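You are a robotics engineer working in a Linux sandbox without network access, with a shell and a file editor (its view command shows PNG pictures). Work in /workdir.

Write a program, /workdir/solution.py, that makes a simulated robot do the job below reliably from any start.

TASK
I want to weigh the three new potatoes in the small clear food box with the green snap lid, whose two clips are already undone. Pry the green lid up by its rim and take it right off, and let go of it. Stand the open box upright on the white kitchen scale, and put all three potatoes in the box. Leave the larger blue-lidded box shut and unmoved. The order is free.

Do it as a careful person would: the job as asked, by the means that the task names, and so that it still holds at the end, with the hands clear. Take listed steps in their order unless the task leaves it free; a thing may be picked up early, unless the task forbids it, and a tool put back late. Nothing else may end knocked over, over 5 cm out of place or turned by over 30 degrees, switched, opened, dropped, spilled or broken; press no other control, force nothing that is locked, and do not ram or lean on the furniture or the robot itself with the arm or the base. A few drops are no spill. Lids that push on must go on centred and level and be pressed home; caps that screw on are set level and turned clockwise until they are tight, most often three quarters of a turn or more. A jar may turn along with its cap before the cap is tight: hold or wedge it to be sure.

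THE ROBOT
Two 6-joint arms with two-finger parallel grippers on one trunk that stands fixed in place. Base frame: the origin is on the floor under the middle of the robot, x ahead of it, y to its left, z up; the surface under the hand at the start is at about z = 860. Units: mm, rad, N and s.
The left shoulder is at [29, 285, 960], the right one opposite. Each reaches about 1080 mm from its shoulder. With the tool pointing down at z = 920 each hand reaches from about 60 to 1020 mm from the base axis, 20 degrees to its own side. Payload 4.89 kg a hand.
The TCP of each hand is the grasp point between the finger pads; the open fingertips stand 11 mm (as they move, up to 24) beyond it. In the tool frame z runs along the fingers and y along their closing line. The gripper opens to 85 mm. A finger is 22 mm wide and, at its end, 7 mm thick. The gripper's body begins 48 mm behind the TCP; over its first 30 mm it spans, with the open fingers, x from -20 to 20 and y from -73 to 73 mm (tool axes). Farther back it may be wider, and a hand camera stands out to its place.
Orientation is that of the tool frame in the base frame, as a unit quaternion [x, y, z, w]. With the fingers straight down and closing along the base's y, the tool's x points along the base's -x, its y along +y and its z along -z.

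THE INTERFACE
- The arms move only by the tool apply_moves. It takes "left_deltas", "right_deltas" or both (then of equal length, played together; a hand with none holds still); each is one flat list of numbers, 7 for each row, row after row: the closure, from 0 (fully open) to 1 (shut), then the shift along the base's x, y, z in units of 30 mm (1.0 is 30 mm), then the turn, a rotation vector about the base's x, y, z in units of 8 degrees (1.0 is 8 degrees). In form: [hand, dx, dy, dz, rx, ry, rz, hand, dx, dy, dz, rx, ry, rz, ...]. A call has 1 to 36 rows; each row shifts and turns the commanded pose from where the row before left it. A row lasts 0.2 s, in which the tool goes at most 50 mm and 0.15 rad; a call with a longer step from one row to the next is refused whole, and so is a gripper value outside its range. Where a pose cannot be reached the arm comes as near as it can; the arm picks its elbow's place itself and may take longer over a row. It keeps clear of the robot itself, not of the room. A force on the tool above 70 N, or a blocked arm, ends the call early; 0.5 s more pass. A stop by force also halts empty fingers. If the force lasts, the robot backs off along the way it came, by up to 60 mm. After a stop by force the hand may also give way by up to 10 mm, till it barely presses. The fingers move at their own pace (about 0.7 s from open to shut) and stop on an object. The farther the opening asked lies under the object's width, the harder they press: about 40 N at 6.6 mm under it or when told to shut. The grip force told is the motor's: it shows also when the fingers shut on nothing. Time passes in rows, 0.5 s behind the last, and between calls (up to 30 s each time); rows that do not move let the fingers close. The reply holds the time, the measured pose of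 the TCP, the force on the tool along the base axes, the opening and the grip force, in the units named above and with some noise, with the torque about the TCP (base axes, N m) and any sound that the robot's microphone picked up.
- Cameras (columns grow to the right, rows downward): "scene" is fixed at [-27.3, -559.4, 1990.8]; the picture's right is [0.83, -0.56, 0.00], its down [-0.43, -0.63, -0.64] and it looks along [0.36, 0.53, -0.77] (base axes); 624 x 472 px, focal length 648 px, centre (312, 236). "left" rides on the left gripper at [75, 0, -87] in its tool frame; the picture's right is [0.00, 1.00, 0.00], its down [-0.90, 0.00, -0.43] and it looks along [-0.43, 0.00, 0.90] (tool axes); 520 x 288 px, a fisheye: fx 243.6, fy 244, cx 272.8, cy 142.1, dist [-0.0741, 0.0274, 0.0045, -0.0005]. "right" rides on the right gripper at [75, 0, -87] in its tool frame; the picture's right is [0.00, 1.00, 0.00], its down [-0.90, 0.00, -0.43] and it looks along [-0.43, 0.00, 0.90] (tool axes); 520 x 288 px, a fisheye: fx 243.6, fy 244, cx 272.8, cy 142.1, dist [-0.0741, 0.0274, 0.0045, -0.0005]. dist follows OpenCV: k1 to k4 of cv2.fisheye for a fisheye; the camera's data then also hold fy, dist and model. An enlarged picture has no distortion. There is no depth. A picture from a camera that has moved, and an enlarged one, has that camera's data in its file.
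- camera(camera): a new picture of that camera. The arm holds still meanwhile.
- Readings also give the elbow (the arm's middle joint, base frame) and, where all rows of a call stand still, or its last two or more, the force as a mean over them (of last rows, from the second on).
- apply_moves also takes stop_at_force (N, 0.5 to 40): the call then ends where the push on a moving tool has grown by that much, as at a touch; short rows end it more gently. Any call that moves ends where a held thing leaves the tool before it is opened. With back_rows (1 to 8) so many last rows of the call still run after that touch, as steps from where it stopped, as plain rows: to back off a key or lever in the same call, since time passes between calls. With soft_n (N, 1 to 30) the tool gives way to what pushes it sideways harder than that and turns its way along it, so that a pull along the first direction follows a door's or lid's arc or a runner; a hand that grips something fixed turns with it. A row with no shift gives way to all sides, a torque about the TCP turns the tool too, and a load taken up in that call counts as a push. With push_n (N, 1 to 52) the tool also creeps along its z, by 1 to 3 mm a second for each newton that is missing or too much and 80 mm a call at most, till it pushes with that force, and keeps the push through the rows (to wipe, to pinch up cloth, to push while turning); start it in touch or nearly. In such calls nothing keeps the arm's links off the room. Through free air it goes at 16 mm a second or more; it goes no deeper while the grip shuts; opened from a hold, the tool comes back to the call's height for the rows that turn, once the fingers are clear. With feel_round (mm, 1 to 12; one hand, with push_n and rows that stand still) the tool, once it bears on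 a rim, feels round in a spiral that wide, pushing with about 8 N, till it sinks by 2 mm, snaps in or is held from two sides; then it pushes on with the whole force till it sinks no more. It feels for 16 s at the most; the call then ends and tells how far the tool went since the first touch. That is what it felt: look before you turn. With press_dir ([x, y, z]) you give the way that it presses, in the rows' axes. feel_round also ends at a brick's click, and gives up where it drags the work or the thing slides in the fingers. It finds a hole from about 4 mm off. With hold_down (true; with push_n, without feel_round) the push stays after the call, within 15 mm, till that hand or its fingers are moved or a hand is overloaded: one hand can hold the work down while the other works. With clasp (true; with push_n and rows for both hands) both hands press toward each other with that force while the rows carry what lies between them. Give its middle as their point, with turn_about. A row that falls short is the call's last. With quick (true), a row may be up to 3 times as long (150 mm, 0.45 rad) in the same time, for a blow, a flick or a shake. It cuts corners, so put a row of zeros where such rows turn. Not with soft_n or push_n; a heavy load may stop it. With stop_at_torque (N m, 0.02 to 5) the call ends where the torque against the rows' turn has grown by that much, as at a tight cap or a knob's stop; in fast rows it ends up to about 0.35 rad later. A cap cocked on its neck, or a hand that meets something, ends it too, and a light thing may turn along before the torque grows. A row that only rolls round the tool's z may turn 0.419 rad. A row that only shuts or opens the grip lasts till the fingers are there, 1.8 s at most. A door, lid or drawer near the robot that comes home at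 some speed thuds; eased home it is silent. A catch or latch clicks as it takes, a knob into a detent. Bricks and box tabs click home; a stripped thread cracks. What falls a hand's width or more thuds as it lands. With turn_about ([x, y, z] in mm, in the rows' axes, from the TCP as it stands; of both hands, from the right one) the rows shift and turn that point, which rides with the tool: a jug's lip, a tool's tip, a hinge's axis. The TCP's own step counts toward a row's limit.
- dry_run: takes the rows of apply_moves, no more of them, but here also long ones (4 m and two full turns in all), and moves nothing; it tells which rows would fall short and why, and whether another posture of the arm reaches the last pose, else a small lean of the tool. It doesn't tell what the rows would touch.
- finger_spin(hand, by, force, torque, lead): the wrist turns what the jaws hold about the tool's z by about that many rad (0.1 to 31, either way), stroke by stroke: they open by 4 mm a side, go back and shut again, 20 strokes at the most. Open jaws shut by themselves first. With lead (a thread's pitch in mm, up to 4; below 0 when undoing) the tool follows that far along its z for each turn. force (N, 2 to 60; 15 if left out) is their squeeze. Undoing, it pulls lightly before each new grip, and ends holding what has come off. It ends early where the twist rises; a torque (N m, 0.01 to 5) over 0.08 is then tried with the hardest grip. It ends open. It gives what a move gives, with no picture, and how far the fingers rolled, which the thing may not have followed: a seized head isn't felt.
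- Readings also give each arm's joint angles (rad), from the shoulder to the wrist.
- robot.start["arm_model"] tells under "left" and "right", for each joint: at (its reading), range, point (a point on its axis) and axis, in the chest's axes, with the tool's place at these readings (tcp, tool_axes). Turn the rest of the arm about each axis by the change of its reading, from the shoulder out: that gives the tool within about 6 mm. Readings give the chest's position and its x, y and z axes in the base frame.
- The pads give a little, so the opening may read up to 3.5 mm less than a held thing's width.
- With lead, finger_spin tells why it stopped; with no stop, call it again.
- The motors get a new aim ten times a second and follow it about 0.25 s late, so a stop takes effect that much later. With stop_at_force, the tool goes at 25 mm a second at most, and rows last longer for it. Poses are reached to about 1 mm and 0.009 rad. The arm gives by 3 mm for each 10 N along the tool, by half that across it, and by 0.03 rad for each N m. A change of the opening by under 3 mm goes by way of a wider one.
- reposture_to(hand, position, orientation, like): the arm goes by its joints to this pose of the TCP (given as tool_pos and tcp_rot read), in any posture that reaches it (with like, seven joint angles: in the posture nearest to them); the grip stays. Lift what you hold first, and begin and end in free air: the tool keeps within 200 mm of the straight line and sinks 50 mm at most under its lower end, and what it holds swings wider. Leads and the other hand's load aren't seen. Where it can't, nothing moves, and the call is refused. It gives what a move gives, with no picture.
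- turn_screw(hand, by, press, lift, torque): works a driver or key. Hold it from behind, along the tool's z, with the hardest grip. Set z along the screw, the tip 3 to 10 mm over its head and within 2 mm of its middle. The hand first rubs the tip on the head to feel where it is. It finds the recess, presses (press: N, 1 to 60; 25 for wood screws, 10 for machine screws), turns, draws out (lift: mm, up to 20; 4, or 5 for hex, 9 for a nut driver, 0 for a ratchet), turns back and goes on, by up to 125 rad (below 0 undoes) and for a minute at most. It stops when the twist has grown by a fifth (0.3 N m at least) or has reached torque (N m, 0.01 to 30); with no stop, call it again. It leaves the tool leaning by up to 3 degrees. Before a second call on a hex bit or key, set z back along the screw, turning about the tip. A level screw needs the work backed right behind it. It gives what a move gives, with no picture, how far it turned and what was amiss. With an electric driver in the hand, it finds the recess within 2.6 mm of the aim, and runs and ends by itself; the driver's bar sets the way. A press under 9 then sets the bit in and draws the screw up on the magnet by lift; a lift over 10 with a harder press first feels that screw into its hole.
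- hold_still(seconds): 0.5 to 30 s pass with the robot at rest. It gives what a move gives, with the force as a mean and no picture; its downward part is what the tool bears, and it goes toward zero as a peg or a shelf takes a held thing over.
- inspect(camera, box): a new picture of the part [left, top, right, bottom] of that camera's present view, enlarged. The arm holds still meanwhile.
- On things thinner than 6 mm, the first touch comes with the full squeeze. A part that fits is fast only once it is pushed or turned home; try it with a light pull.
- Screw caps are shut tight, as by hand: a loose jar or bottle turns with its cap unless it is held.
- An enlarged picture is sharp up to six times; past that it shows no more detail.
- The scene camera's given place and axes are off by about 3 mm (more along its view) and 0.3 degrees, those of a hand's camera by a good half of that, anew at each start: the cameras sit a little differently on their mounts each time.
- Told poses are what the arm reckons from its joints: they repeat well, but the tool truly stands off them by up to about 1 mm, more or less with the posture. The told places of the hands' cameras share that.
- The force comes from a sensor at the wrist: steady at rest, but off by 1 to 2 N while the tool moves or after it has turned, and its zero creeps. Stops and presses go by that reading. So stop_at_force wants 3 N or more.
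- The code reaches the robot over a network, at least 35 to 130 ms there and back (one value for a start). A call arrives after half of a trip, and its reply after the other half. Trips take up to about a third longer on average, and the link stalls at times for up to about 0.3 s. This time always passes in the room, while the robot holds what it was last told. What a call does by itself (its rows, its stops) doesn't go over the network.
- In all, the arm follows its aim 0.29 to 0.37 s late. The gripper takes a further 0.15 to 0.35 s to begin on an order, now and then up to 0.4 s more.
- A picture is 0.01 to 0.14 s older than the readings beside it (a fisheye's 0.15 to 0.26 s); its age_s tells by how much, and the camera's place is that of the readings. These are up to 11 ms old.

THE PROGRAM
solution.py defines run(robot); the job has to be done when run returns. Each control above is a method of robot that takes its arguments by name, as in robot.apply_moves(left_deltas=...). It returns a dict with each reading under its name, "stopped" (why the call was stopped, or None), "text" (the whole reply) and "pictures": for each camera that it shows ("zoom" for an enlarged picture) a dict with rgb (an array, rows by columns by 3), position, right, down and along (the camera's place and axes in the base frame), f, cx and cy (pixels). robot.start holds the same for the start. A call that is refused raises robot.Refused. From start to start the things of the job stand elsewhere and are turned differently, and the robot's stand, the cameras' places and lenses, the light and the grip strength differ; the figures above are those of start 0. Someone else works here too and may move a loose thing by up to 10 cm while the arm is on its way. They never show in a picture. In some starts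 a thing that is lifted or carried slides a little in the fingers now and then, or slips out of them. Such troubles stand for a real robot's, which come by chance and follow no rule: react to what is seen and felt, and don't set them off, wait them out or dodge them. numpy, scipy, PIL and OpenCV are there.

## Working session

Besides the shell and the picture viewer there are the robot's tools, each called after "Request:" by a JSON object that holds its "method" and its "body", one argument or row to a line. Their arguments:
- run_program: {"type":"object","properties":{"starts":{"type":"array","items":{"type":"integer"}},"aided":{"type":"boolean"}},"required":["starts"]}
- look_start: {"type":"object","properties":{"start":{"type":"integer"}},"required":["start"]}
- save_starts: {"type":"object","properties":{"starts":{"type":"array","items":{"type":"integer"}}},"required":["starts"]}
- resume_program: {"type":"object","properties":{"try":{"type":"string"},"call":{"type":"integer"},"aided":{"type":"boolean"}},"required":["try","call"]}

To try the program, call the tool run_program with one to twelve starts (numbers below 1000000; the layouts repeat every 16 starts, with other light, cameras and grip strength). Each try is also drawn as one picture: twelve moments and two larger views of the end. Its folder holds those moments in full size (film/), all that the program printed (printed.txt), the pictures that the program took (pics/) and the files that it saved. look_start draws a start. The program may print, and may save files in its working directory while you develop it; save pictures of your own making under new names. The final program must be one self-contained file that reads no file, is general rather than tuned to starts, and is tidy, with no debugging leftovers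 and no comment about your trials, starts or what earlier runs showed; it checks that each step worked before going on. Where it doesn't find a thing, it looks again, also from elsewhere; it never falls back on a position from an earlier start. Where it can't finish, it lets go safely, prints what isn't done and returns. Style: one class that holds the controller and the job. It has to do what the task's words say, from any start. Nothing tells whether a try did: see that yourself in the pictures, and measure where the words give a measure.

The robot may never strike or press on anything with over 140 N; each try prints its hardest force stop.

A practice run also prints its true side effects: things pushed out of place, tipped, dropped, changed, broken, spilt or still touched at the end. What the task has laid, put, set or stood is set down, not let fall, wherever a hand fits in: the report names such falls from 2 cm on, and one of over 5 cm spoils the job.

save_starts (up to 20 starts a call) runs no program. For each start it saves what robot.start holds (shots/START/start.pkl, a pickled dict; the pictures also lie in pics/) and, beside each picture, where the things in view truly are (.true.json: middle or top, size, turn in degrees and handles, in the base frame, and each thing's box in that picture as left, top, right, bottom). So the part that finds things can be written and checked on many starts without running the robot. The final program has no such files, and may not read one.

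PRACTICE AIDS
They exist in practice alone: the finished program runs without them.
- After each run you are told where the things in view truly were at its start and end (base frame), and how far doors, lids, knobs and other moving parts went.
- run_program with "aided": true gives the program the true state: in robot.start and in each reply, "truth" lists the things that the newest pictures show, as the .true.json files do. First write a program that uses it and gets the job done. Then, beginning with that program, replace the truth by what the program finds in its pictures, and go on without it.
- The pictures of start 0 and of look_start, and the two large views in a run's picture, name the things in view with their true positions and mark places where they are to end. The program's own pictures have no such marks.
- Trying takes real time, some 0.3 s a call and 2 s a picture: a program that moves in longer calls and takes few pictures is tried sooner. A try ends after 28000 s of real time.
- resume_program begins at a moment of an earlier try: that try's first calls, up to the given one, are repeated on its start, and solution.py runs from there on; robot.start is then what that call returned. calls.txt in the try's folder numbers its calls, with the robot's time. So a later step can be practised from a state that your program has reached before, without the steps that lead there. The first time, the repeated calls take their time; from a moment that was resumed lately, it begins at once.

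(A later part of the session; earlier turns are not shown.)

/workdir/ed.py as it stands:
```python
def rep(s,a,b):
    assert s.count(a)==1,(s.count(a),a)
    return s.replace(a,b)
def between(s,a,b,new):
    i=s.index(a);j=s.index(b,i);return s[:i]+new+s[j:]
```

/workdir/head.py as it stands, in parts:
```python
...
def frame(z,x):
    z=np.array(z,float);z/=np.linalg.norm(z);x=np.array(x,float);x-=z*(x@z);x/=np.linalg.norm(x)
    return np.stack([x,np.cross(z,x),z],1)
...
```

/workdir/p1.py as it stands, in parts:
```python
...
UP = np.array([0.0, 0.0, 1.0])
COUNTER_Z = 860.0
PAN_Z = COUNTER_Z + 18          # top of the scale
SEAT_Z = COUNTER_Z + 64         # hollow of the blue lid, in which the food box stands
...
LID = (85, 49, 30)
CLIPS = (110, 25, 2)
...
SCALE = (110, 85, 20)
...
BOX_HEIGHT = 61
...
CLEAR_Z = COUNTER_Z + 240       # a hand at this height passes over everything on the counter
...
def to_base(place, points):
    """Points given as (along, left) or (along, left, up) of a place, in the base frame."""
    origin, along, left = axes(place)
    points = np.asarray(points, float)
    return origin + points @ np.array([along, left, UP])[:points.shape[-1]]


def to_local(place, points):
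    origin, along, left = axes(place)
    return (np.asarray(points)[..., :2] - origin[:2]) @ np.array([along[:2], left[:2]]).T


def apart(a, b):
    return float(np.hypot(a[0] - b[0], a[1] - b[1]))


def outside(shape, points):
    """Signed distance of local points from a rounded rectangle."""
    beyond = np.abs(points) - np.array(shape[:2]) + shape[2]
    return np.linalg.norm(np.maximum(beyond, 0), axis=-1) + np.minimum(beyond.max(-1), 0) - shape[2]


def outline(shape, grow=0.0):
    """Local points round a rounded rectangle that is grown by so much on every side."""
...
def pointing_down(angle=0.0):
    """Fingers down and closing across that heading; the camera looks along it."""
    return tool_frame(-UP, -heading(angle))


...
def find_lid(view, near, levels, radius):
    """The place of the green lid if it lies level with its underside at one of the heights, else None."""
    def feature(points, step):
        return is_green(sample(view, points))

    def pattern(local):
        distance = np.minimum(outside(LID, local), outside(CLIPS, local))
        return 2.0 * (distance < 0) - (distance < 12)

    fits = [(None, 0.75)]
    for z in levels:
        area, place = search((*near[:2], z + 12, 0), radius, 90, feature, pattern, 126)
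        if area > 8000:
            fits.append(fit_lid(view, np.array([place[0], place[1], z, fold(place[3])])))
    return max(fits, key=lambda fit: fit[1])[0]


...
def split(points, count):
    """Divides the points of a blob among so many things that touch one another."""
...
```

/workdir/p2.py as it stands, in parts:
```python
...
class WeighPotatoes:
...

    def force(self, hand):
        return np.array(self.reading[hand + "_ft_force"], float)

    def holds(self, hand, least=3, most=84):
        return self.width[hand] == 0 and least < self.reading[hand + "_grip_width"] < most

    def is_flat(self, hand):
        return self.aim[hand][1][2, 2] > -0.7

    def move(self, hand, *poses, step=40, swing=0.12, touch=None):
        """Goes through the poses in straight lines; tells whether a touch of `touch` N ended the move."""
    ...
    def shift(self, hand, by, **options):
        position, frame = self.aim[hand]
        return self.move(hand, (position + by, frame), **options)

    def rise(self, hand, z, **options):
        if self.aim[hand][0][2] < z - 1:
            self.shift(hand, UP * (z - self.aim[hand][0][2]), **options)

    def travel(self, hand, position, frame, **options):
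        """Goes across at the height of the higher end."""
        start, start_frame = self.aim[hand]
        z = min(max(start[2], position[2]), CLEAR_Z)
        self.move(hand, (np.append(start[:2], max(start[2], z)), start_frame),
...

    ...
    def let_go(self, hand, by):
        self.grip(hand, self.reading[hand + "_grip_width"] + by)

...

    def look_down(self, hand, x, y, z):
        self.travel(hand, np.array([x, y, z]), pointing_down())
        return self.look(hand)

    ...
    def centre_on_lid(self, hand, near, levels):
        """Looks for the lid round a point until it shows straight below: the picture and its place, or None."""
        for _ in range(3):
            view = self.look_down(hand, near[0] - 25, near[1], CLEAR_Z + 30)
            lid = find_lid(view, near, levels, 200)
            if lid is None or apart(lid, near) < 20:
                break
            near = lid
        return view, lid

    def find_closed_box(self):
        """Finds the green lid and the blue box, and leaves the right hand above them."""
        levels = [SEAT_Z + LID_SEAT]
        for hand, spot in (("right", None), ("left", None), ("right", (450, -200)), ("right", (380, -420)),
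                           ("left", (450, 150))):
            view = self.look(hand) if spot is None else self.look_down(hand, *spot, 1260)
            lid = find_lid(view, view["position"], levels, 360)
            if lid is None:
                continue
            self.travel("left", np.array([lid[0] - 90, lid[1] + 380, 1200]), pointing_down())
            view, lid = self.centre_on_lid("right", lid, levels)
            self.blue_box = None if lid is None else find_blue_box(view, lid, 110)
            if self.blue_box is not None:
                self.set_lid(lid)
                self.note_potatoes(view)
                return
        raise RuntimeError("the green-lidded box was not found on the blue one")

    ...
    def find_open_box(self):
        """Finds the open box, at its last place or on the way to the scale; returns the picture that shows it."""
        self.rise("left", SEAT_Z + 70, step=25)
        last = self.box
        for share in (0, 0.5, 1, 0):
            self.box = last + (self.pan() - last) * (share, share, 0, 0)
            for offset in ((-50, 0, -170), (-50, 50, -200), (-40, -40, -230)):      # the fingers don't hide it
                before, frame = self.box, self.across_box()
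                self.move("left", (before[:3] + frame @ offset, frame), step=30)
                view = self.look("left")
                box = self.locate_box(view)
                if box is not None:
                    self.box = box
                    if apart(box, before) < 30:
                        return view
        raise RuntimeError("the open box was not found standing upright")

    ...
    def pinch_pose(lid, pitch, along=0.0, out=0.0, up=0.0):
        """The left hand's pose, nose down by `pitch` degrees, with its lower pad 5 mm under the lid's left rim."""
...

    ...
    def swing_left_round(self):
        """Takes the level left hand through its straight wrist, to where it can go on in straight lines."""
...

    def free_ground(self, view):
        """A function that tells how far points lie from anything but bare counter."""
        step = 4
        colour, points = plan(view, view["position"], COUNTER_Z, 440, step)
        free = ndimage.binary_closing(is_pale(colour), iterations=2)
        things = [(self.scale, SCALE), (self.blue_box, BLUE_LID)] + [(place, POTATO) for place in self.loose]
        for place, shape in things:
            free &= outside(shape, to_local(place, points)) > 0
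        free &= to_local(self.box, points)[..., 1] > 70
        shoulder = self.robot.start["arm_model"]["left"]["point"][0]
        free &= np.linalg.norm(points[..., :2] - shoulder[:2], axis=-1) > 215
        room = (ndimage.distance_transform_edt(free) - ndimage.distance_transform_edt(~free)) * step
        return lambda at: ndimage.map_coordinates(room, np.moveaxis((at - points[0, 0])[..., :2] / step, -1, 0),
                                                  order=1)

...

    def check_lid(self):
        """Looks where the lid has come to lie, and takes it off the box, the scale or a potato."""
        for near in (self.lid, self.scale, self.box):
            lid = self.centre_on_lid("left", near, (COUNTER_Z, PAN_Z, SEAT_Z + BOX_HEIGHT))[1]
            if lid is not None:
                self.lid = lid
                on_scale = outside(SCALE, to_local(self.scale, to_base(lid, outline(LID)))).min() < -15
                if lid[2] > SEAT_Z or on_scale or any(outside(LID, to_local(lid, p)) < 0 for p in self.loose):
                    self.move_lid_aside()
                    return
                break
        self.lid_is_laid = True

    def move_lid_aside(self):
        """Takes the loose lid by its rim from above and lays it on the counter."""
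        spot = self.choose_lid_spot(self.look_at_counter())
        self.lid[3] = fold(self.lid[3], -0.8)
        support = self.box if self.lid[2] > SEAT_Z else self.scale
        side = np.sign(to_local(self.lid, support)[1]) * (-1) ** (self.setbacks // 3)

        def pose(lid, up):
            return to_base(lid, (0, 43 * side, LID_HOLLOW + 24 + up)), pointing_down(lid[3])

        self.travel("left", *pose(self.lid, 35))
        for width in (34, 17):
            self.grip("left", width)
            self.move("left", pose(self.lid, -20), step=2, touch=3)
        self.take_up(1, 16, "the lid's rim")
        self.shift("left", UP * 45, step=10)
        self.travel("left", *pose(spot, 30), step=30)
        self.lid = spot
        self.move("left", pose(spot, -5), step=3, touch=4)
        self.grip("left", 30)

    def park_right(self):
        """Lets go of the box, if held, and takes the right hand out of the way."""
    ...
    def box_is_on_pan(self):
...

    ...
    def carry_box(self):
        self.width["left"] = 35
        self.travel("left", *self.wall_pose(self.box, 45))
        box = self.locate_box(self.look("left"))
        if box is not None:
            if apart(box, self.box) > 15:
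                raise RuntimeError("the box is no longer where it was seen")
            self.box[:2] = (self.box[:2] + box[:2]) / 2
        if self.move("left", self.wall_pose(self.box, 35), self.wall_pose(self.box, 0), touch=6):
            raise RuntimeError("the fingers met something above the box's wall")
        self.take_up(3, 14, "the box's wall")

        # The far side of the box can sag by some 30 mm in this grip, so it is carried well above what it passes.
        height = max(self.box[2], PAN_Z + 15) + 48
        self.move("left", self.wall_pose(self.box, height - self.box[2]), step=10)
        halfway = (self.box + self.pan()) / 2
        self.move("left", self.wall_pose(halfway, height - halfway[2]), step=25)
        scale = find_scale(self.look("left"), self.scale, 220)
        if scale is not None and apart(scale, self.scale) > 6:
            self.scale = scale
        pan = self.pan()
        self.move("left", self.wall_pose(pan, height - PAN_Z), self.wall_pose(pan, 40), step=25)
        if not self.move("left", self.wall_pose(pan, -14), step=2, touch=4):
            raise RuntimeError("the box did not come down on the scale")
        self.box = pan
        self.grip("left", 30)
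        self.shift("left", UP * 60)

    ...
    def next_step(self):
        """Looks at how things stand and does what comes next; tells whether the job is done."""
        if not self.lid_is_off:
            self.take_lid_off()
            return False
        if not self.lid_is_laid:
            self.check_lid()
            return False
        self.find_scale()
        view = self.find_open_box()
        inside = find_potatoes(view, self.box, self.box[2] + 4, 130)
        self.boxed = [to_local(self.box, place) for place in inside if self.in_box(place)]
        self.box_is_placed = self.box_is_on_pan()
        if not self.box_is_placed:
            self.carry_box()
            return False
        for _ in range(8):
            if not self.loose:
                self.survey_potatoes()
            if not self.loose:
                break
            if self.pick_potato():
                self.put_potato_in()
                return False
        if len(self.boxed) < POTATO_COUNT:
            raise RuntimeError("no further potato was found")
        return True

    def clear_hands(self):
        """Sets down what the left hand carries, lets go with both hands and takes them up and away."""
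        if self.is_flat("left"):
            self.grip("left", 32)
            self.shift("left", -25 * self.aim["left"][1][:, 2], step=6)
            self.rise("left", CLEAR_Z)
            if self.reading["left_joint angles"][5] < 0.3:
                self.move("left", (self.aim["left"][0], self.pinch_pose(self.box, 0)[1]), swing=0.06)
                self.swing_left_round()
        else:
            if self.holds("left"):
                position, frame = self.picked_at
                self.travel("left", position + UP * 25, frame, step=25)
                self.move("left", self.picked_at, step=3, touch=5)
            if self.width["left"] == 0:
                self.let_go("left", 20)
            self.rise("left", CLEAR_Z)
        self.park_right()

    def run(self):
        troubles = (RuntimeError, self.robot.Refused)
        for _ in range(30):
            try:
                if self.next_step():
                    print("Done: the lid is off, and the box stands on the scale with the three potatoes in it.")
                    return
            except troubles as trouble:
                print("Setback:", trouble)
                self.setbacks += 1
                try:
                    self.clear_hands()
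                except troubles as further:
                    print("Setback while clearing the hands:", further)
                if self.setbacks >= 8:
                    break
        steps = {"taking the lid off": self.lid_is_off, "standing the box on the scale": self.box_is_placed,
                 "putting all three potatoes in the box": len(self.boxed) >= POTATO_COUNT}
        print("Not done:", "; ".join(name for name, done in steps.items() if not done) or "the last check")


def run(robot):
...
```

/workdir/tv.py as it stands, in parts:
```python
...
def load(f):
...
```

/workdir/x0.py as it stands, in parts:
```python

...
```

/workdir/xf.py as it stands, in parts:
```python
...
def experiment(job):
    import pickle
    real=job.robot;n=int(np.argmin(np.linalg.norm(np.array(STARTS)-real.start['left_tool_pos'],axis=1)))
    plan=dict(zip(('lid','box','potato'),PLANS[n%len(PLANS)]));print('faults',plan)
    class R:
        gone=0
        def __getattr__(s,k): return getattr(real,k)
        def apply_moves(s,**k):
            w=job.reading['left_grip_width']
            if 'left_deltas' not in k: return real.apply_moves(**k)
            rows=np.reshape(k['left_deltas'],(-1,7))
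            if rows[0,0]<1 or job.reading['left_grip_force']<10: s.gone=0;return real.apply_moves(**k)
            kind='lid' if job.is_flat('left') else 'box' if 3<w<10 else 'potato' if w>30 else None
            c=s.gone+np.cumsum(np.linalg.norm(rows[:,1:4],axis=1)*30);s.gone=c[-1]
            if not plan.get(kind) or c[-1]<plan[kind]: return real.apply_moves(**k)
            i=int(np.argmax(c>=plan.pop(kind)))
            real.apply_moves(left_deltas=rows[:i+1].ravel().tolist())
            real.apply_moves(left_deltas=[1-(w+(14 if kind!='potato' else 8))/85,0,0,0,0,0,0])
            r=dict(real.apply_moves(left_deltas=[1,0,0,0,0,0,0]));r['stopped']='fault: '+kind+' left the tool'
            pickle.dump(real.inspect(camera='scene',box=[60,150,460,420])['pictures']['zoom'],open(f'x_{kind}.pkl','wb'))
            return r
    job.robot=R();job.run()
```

View /tmp/m.png

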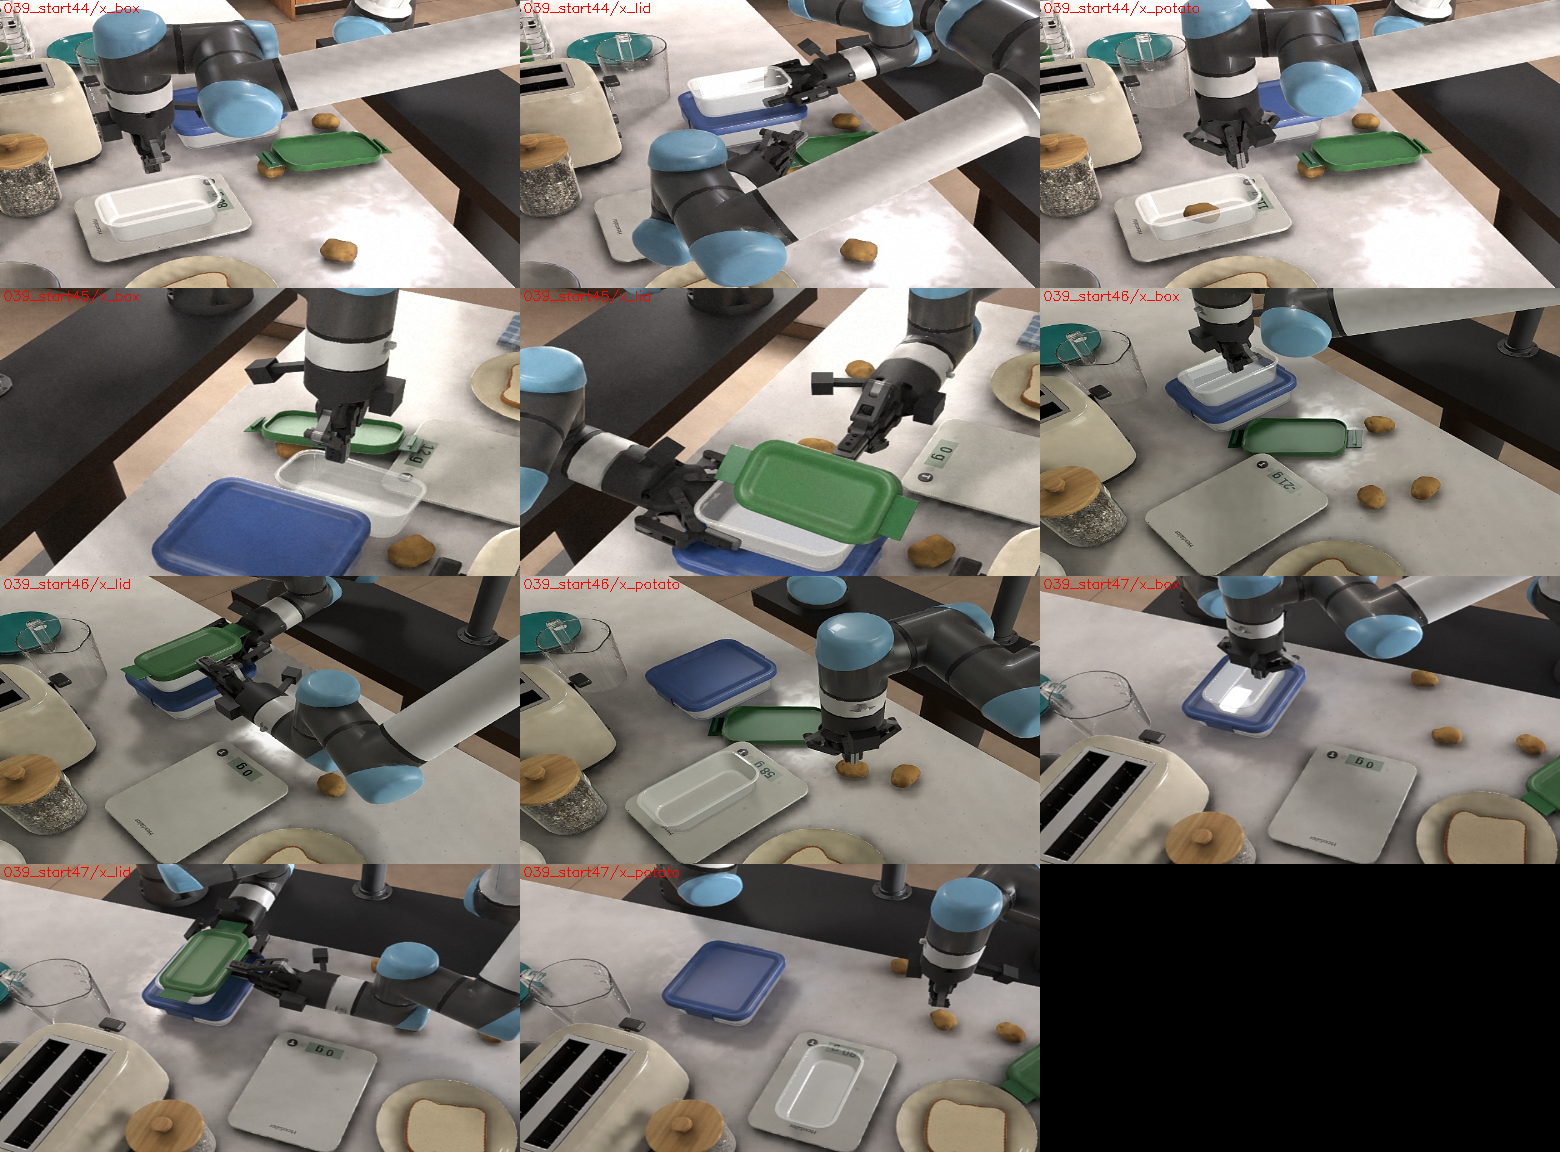

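```bash
cd /workdir && for s in 44 45; do echo == $s; grep -A12 -m1 "look .* centre_on_lid" <(sed -n '/fault: lid/,$p' runs/039_start$s/log.txt) | cut -c1-80 | grep -E "fit_lid|move_lid"; grep -B7 -m1 "could not reach" runs/039_start$s/log.txt | cut -c1-120; done; for s in 46 47; do echo == $s; sed -n '/fault: lid/,/find_scale/p' runs/039_start$s/log.txt | grep -vE "park_right|clear_hands|look|swing" | cut -c1-100 | head -22; done
```

```text
== 44
     fit_lid ([390,35,860,6] 0.94)
     fit_lid ([385,27,878,3] 0.91)
     fit_lid ([389,23,860,3] 0.93)
     fit_lid ([389,24,878,2] 0.95)
     fit_lid ([355,10,985,3] 0.48)
245 survey_potatoes mv l 441,330,1189 F -2.4,0.5,-0.4 w 46.4    
  look 38 survey_potatoes
     potatoes_in ()
248 survey_potatoes mv l 672,180,1190 F -2.0,0.6,-0.3 w 46.4    
  look 39 survey_potatoes
     potatoes_in ()
252 survey_potatoes mv l 490,-232,1188 F -1.8,1.0,-0.6 w 46.4    
>>> Setback: the left hand could not reach its goal
== 45
     fit_lid ([475,40,878,5] 0.64)
     fit_lid ([492,40,878,12] 0.62)
     find_scale [654,67,860,14]
124 find_open_box mv l 502,-249,1094 F 2.4,-0.7,-1.5 w 20.0    
  look 18 find_open_box
     match_box ([383,-218,924,89] 0.11)
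     match_box ([501,-326,860,-1] 0.13)
     match_box ([510,-233,878,-0] 0.15)
128 find_open_box mv l 543,-249,1118 F 2.4,-1.7,-1.9 w 20.0    
>>> Setback: the left hand could not reach its goal
== 46
>>> Setback: fault: lid left the tool
70 centre_on_lid mv l 475,-202,1129 F 0.3,0.5,-0.7 w 32.5    
     fit_lid ([510,-23,860,-38] 0.90)
     fit_lid ([506,-29,878,-38] 0.92)
     fit_lid ([459,-44,985,-63] 0.51)
74 centre_on_lid mv l 481,-28.4,1129 F 0.2,-0.1,-0.2 w 32.5    
     fit_lid ([507,-28,860,-40] 0.94)
     fit_lid ([506,-31,878,-40] 0.94)
     potatoes_in ([374,36,860,-48] [439,199,860,20] [513,159,860,54])
     choose_lid_spot [389,357,860,-90]
80 move_lid_aside mv l 534,2.3,950 F 0.5,2.0,-1.8 w 32.5    
82 move_lid_aside mv l 534,2.2,950 F 0.5,1.9,-2.1 w 34.4    
87 move_lid_aside mv l 534,2.6,904 F 0.1,0.4,0.5 w 34.4   hand): the force on the tool changed by as
89 move_lid_aside mv l 534,2.9,905 F 0.3,-0.1,-0.2 w 17.6   and): the held thing left the tool; the 
>>> Setback: stopped in row 1 (left hand): the held thing left the tool; the commanded pose is now t
94 centre_on_lid mv l 480,-30,1130 F 0.6,-1.7,1.2 w 17.1    
     fit_lid ([498,-38,860,-45] 0.95)
     fit_lid ([497,-40,878,-44] 0.88)
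97 find_scale mv l 611,41,1150 F -0.4,-2.0,1.3 w 17.1    
== 47
>>> Setback: fault: lid left the tool
77 centre_on_lid mv l 375,-152,1130 F -0.2,0.8,0.3 w 31.7    
     fit_lid ([449,36,860,-25] 0.90)
     fit_lid ([443,28,878,-25] 0.96)
     fit_lid ([379,7,985,-51] 0.49)
80 centre_on_lid mv l 418,27.9,1129 F -0.7,-0.4,-0.4 w 31.7    
     fit_lid ([445,33,860,-26] 0.95)
     fit_lid ([443,31,878,-26] 0.95)
     fit_lid ([441,8,985,-34] 0.50)
     potatoes_in ([232,123,860,-88] [347,339,860,74] [369,204,860,-76])
     choose_lid_spot [393,422,860,-30]
88 move_lid_aside mv l 462,70,950 F -1.7,1.2,-0.4 w 31.7    
89 move_lid_aside mv l 462,70,950 F -1.3,1.2,-0.2 w 33.7    
94 move_lid_aside mv l 462,70,911 F 0.0,-0.3,1.8 w 33.7   hand): the force on the tool changed by as
96 move_lid_aside mv l 462,70,912 F 0.6,0.4,3.5 w 17.6    
97 move_lid_aside mv l 462,70,912 F 0.0,0.0,1.8 w 17.2   and): the force on the tool changed by as m
98 take_up mv l 462,70,913 F -0.2,-0.5,2.7 w 12.3    
100 move_lid_aside mv l 461,70,957 F -0.3,-0.1,-0.4 w 12.3    
104 move_lid_aside mv l 414,460,927 F -0.7,0.6,0.2 w 12.3    
108 move_lid_aside mv l 414,460,896 F -0.6,-0.2,0.6 w 12.1   hand): the force on the tool changed by
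109 move_lid_aside mv l 414,460,896 F -0.2,-0.9,-0.3 w 29.9    
112 centre_on_lid mv l 368,421,1130 F 1.2,-1.1,-0.3 w 29.9    
```

```bash
cd /workdir && grep -E " 12[0-9]\.[0-9] s" runs/039_start45/calls.txt | head -4; cat > x5.py <<'EOF'
def experiment(job):
    def dry(goal,frame):
        p,R=job.aim['left'];tw=np.degrees(Rotation.from_matrix(frame@R.T).as_rotvec())
        r=job.robot.dry_run(left_deltas=[0.7,*((np.array(goal)-p)/30/12),*(tw/8/12)]*12);print(goal,r['text'][:420].replace('\n',' '))
    print(job.reading['left_joint angles'],job.reading['left_elbow'],job.reading['right_elbow'])
    for k in range(2):
        dry((560,-250,1124),pointing_down(-np.pi/2));dry((380,-200,1190),pointing_down());dry((460,-350,1190),pointing_down())
        if k==0: job.travel('right',np.array([330.,-700,1250]),pointing_down());print(job.reading['right_elbow'],job.reading['right_joint angles'])
EOF
cat p1.py p2.py dev.py x0.py x5.py > solution.py
```

```text
76 120.6 s apply_moves
77 120.7 s camera
78 124.4 s apply_moves
79 124.5 s camera
```

Request:
{"method": "resume_program", "body": {
  "try": "039_start45",
  "call": 79
}}

```text
start 45: the program ran to its end; ended at 127 s after 7 calls; force stops 0; side effects: food box was dropped, not set down; food box was let fall 8 cm into its place; picture: runs/040_start45/film.png
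truly, at the start (base frame, mm): food box middle [500.0, -200.0, 954.0], turned -180.0 degrees; kitchen scale pan top [688.0, 45.0, 878.0], turned -90.0 degrees; new potato middle [443.0, -7.0, 877.0], turned -149.0 degrees; new potato middle [412.0, 193.0, 877.0], turned -37.0 degrees; new potato middle [638.0, -130.0, 876.0], turned -126.0 degrees; green-lidded food box clip middle [402.0, -200.0, 989.0], turned to 100.0 degrees (shut 0.0, open 100.0); lid middle [500.0, -200.0, 983.0], turned -180.0 degrees; green-lidded food box clip middle [598.0, -200.0, 989.0], turned to 100.0 degrees (shut 0.0, open 100.0); lid middle [500.0, -200.0, 919.0], turned -180.0 degrees; sandwich box clip middle [405.0, -200.0, 912.0], turned to 0.0 degrees (shut 0.0, open 100.0); measuring jug middle [635.0, -395.0, 932.0], turned -90.0 degrees; sandwich box clip middle [595.0, -200.0, 912.0], turned to 0.0 degrees (shut 0.0, open 100.0); sandwich box middle [500.0, -200.0, 890.0], turned -180.0 degrees; toaster browning dial middle [702.0, -260.0, 898.0], turned to 100.0 degrees (shut 0.0, open 250.0); kitchen scale tare button middle [584.0, -10.0, 879.0], slid to -0.0 (shut 0.0, open 2.0)
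truly, at the end (base frame, mm): food box middle [542.0, -81.0, 896.0], turned 177.0 degrees; kitchen scale pan top [688.0, 45.0, 878.0], turned -90.0 degrees; new potato middle [439.0, -4.0, 877.0], turned -149.0 degrees; food box top [542.0, -86.0, 870.0], turned 177.0 degrees; new potato middle [412.0, 193.0, 877.0], turned -37.0 degrees; new potato middle [638.0, -130.0, 876.0], turned -126.0 degrees; lid middle [500.0, -201.0, 919.0], turned 180.0 degrees; sandwich box clip middle [595.0, -201.0, 912.0], turned to 0.0 degrees (shut 0.0, open 100.0); sandwich box clip middle [405.0, -201.0, 912.0], turned to 0.0 degrees (shut 0.0, open 100.0); sandwich box middle [500.0, -201.0, 890.0], turned 180.0 degrees; measuring jug middle [635.0, -395.0, 932.0], turned -90.0 degrees; toaster browning dial middle [702.0, -260.0, 898.0], turned to 100.0 degrees (shut 0.0, open 250.0); toaster cancel button middle [705.0, -200.0, 898.0], slid to -0.0 (shut 0.0, open 2.0); toaster lever middle [811.0, -230.0, 986.0], slid to -0.0 (shut 0.0, open 76.0); kitchen scale tare button middle [584.0, -10.0, 879.0], slid to -0.0 (shut 0.0, open 2.0); lid middle [470.0, 37.0, 889.0], turned -171.0 degrees
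truly, parts that move: green-lidded food box clip turns from 0 (shut) to 100 (open) degrees: 100 at the start, 99.9 to 100 on the way, 99.9 at the end; green-lidded food box clip turns from 0 (shut) to 100 (open) degrees: 100 at the start, 99.9 to 100 on the way, 99.9 at the end; sandwich box clip turns from 0 (shut) to 100 (open) degrees: 0 at the start, 0 to 0 on the way, 0 at the end; sandwich box clip turns from 0 (shut) to 100 (open) degrees: 0 at the start, 0 to 0 on the way, 0 at the end; toaster browning dial turns from 0 (shut) to 250 (open) degrees: 100 at the start, 100 to 100 on the way, 100 at the end; kitchen scale tare button slides from 0 (shut) to 2 (open) mm: -0 at the start, -0 to -0 on the way, -0 at the end; toaster lever slides from 0 (shut) to 76 (open) mm: -0 at the start, -0 to -0 on the way, -0 at the end; tea drawer slides from 0 (shut) to 420 (open) mm: 0 at the start, 0 to 0 on the way, 0 at the end
[0.819, 0.81, 0.0, 0.548, 1.356, 1.571, -0.754] [265.0, 190.0, 1253.1] [-35.9, -327.0, 1363.0]
(560, -250, 1124) left hand would fall short: row 10, 12 (row 10: joint 3 at its end (1 is at the shoulder); short by 6.0 mm and 0.0 rad; no clear posture reaches the last pose from here; it does with the tool turned by [0.0, -0.524, 0.0] rad about the base axes)
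(380, -200, 1190) every row is in reach
(460, -350, 1190) left hand would fall short: row 5, 6, 7, 8, 9, 10, 11, 12 (row 5: joint 3 at its end (1 is at the shoulder); short by 13.0 mm and 0.14 rad; no clear posture reaches the last pose from here)
[23.0, -319.0, 1371.0] [-1.159, -0.255, 0.0, 1.511, 1.253, 1.566, -1.157]
(560, -250, 1124) left hand would fall short: row 10, 12 (row 10: joint 3 at its end (1 is at the shoulder); short by 6.0 mm and 0.0 rad; no clear posture reaches the last pose from here; it does with the tool turned by [0.0, -0.524, 0.0] rad about the base axes)
(380, -200, 1190) every row is in reach
(460, -350, 1190) left hand would fall short: row 5, 6, 7, 8, 9, 10, 11, 12 (row 5: joint 3 at its end (1 is at the shoulder); short by 13.0 mm and 0.14 rad; no clear posture reaches the last pose from here)
```

Request:
{"method": "save_starts", "body": {
  "starts": [44,45,46,47,100009,41,29]
}}

```text
shots/44: start.pkl, pics/000_scene.true.json, pics/000_right.true.json, pics/000_left.true.json
shots/45: start.pkl, pics/000_scene.true.json, pics/000_right.true.json, pics/000_left.true.json
shots/46: start.pkl, pics/000_scene.true.json, pics/000_right.true.json, pics/000_left.true.json
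shots/47: start.pkl, pics/000_scene.true.json, pics/000_right.true.json, pics/000_left.true.json
shots/100009: start.pkl, pics/000_scene.true.json, pics/000_right.true.json, pics/000_left.true.json
shots/41: start.pkl, pics/000_scene.true.json, pics/000_right.true.json, pics/000_left.true.json
shots/29: start.pkl, pics/000_scene.true.json, pics/000_right.true.json, pics/000_left.true.json
```

```bash
cd /workdir && python - <<'EOF'
import pickle,glob,json,numpy as np
for n in sorted((int(x.split('/')[1]) for x in glob.glob('shots/*')),key=lambda n:(n%16,n)):
    s=pickle.load(open(f'shots/{n}/start.pkl','rb'));m=s['arm_model']['left']
    T=json.load(open(f'shots/{n}/pics/000_scene.true.json'))['things'];b=[t for t in T if t['name']=='food box'][0]['centre']
    print(n,n%16,m['point'][0],s['chest position'],b[:2],round(np.hypot(b[0]-m['point'][0][0],b[1]-m['point'][0][1])))
print(m['range'],m['point'],m['at'],m['tcp'])
EOF
```

```text
0 0 [60.0, 420.0, 0.0] [-0.3, 0.1, 960.0] [500.0, -100.0] 681
1 1 [60.0, 420.0, 0.0] [0.1, 0.0, 959.7] [411.0, -178.0] 693
2 2 [60.0, 420.0, 0.0] [-0.0, 0.0, 959.9] [450.0, -200.0] 732
3 3 [60.0, 420.0, 0.0] [0.1, 0.1, 960.0] [500.0, -100.0] 681
4 4 [60.0, 420.0, 0.0] [0.0, 0.2, 960.1] [500.0, -100.0] 681
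5 5 [60.0, 420.0, 0.0] [-0.1, -0.1, 960.0] [400.0, -150.0] 664
6 6 [60.0, 420.0, 0.0] [0.1, 0.1, 960.0] [500.0, -150.0] 720
7 7 [60.0, 420.0, 0.0] [0.1, -0.2, 959.8] [500.0, -100.0] 681
8 8 [60.0, 420.0, 0.0] [0.1, 0.1, 960.0] [400.0, -100.0] 621
9 9 [60.0, 420.0, 0.0] [0.2, 0.1, 960.0] [500.0, -200.0] 760
41 9 [60.0, 420.0, 0.0] [-0.1, -0.0, 960.0] [500.0, -200.0] 760
100009 9 [60.0, 420.0, 0.0] [0.1, -0.1, 960.2] [500.0, -200.0] 760
10 10 [60.0, 420.0, 0.0] [0.2, 0.0, 960.2] [500.0, -150.0] 720
11 11 [60.0, 420.0, 0.0] [0.1, 0.0, 960.1] [400.0, -150.0] 664
12 12 [60.0, 420.0, 0.0] [-0.2, 0.0, 959.9] [500.0, -150.0] 720
44 12 [60.0, 420.0, 0.0] [-0.1, 0.2, 959.9] [500.0, -150.0] 720
13 13 [60.0, 420.0, 0.0] [-0.0, -0.0, 960.2] [500.0, -200.0] 760
29 13 [60.0, 420.0, 0.0] [0.1, 0.1, 959.9] [500.0, -200.0] 760
45 13 [60.0, 420.0, 0.0] [-0.2, -0.0, 959.9] [500.0, -200.0] 760
14 14 [60.0, 420.0, 0.0] [0.1, -0.1, 959.9] [500.0, -200.0] 760
46 14 [60.0, 420.0, 0.0] [-0.1, -0.1, 960.1] [500.0, -200.0] 760
15 15 [60.0, 420.0, 0.0] [-0.0, 0.0, 959.8] [400.0, -150.0] 664
47 15 [60.0, 420.0, 0.0] [0.1, -0.0, 960.0] [400.0, -150.0] 664
[[-2.96706, 2.96706], [-1.65806, 1.95477], [0.0, 0.0], [0.03491, 2.86234], [-1.15192, 4.76475], [-2.96706, 2.96706], [-3.05433, 3.05433]] [[60.0, 420.0, 0.0], [48.1, 282.5, 0.0], [48.1, 282.5, 0.0], [33.1, 415.3, 424.2], [414.9, 382.3, 506.5], [404.0, 255.8, 506.5], [503.5, 247.2, 406.3]] [0.08604, -0.06213, 0.0, 1.4214, 1.35769, 1.5708, 0.08639] [503.3, 247.2, 264.3]
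```

```bash
cd /workdir && python - <<'EOF'
from ed import *
s=open('p1.py').read()
s=rep(s,'''"""The place of the green lid if it lies level with its underside at one of the heights, else None."""''','''"""The green lid's likeliest place with its underside at one of the heights, and how well it agrees."""''')
s=rep(s,"fits = [(None, 0.75)]","fits = [(None, 0.0)]")
s=rep(s,"return max(fits, key=lambda fit: fit[1])[0]","return max(fits, key=lambda fit: fit[1])")
s=rep(s,"if area > 8000:","if area > 6000:")
open('p1.py','w').write(s)
s=open('p2.py').read()
s=rep(s,'''    def look_down(self, hand, x, y, z):
        self.travel(hand, np.array([x, y, z]), pointing_down())
''','''    def viewpoint(self, hand, position):
        """The position, drawn toward the shoulder if the arm cannot hold its hand upright so far out."""
        outward = (position - self.shoulder(hand)) * (1, 1, 0)
        reach = 810 - 0.65 * (position[2] - CLEAR_Z)
        return position - outward * max(0, 1 - reach / np.linalg.norm(outward))

    def look_down(self, hand, x, y, z):
        self.travel(hand, self.viewpoint(hand, np.array([x, y, z])), pointing_down())
''')
s=rep(s,'''    def force(self, hand):''','''    def shoulder(self, hand):
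        return np.add(self.robot.start["chest position"], self.robot.start["arm_model"][hand]["point"][0])

    def force(self, hand):''')
s=rep(s,'''        shoulder = self.robot.start["arm_model"]["left"]["point"][0]
        free &= np.linalg.norm(points[..., :2] - shoulder[:2], axis=-1) > 215''','''        free &= np.linalg.norm((points - self.shoulder("left"))[..., :2], axis=-1) > 215''')
s=rep(s,'''            lid = find_lid(view, near, levels, 200)
            if lid is None or apart(lid, near) < 20:
                break
            near = lid
        return view, lid
''','''            lid, agreement = find_lid(view, near, levels, 260)
            if agreement < 0.4 or apart(lid, near) < 20:
                break
            near = lid
        return view, lid if agreement > 0.75 else None
''')
s=rep(s,'''            lid = find_lid(view, view["position"], levels, 360)
            if lid is None:
''','''            lid, agreement = find_lid(view, view["position"], levels, 360)
            if agreement < 0.7:
''')
s=rep(s,'''(before[:3] + frame @ offset, frame), step=30)''','''(self.viewpoint("left", before[:3] + frame @ offset), frame), step=30)''')
s=between(s,'    def check_lid(','    def move_lid_aside(','''    def lid_is_in_the_way(self):
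        edge = to_base(self.lid, np.vstack([outline(LID), outline(CLIPS)]))
        return (self.lid[2] > SEAT_Z or outside(SCALE, to_local(self.scale, edge)).min() < -8
                or any(outside(shape, to_local(self.lid, potato)) < 8
                       for potato in self.loose for shape in (LID, CLIPS)))

    def check_lid(self):
        """Looks where the lid has come to lie, and takes it off the box, the scale or a potato."""
        for near in (self.lid, to_base(self.scale, (-160, 0)), self.scale, self.box):
            lid = self.centre_on_lid("left", near, (COUNTER_Z, PAN_Z, SEAT_Z + BOX_HEIGHT))[1]
            if lid is not None:
                self.lid = lid
                if self.lid_is_in_the_way():
                    self.move_lid_aside()
                    return
                break
        self.lid_is_laid = True

''')
s=rep(s,'''        self.box_is_placed = self.box_is_on_pan()
''','''        self.box_is_placed = self.box_is_placed and self.box_is_on_pan()
''')
s=rep(s,'''        self.box = pan
''','''        self.box, self.box_is_placed = pan, True
''')
s=between(s,'    def clear_hands(','    def run(self):','''    def clear_hands(self):
        """Sets down what hangs from the left hand, lets go with both hands and takes them up and away."""
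        flat = self.is_flat("left")
        if self.holds("left") and not flat:
            position, frame = self.picked_at
            self.travel("left", position + UP * 48, frame, step=25)
            self.move("left", (position - UP * 8, frame), step=3, touch=5)
        if self.width["left"] == 0:
            self.let_go("left", 20)
        if flat:
            self.shift("left", -25 * self.aim["left"][1][:, 2], step=6)
        self.rise("left", CLEAR_Z)
        if flat and self.reading["left_joint angles"][5] < 0.3:
            self.move("left", (self.aim["left"][0], self.pinch_pose(self.box, 0)[1]), swing=0.06)
            self.swing_left_round()
        self.park_right()

''')
open('p2.py','w').write(s)
import pickle
f=open('xf.py').read().split('\n')
f[0]='STARTS='+str([pickle.load(open(f'shots/{n}/start.pkl','rb'))['left_tool_pos'] for n in (44,45,46,47)])
open('xf.py','w').write('\n'.join(f))
EOF
(cat p1.py p2.py dev.py xf.py; echo "PLANS=[(220,330,150),(100,100,200),(35,200,60),(130,260,240)]") > solution.py
```

```text
(no output)
```

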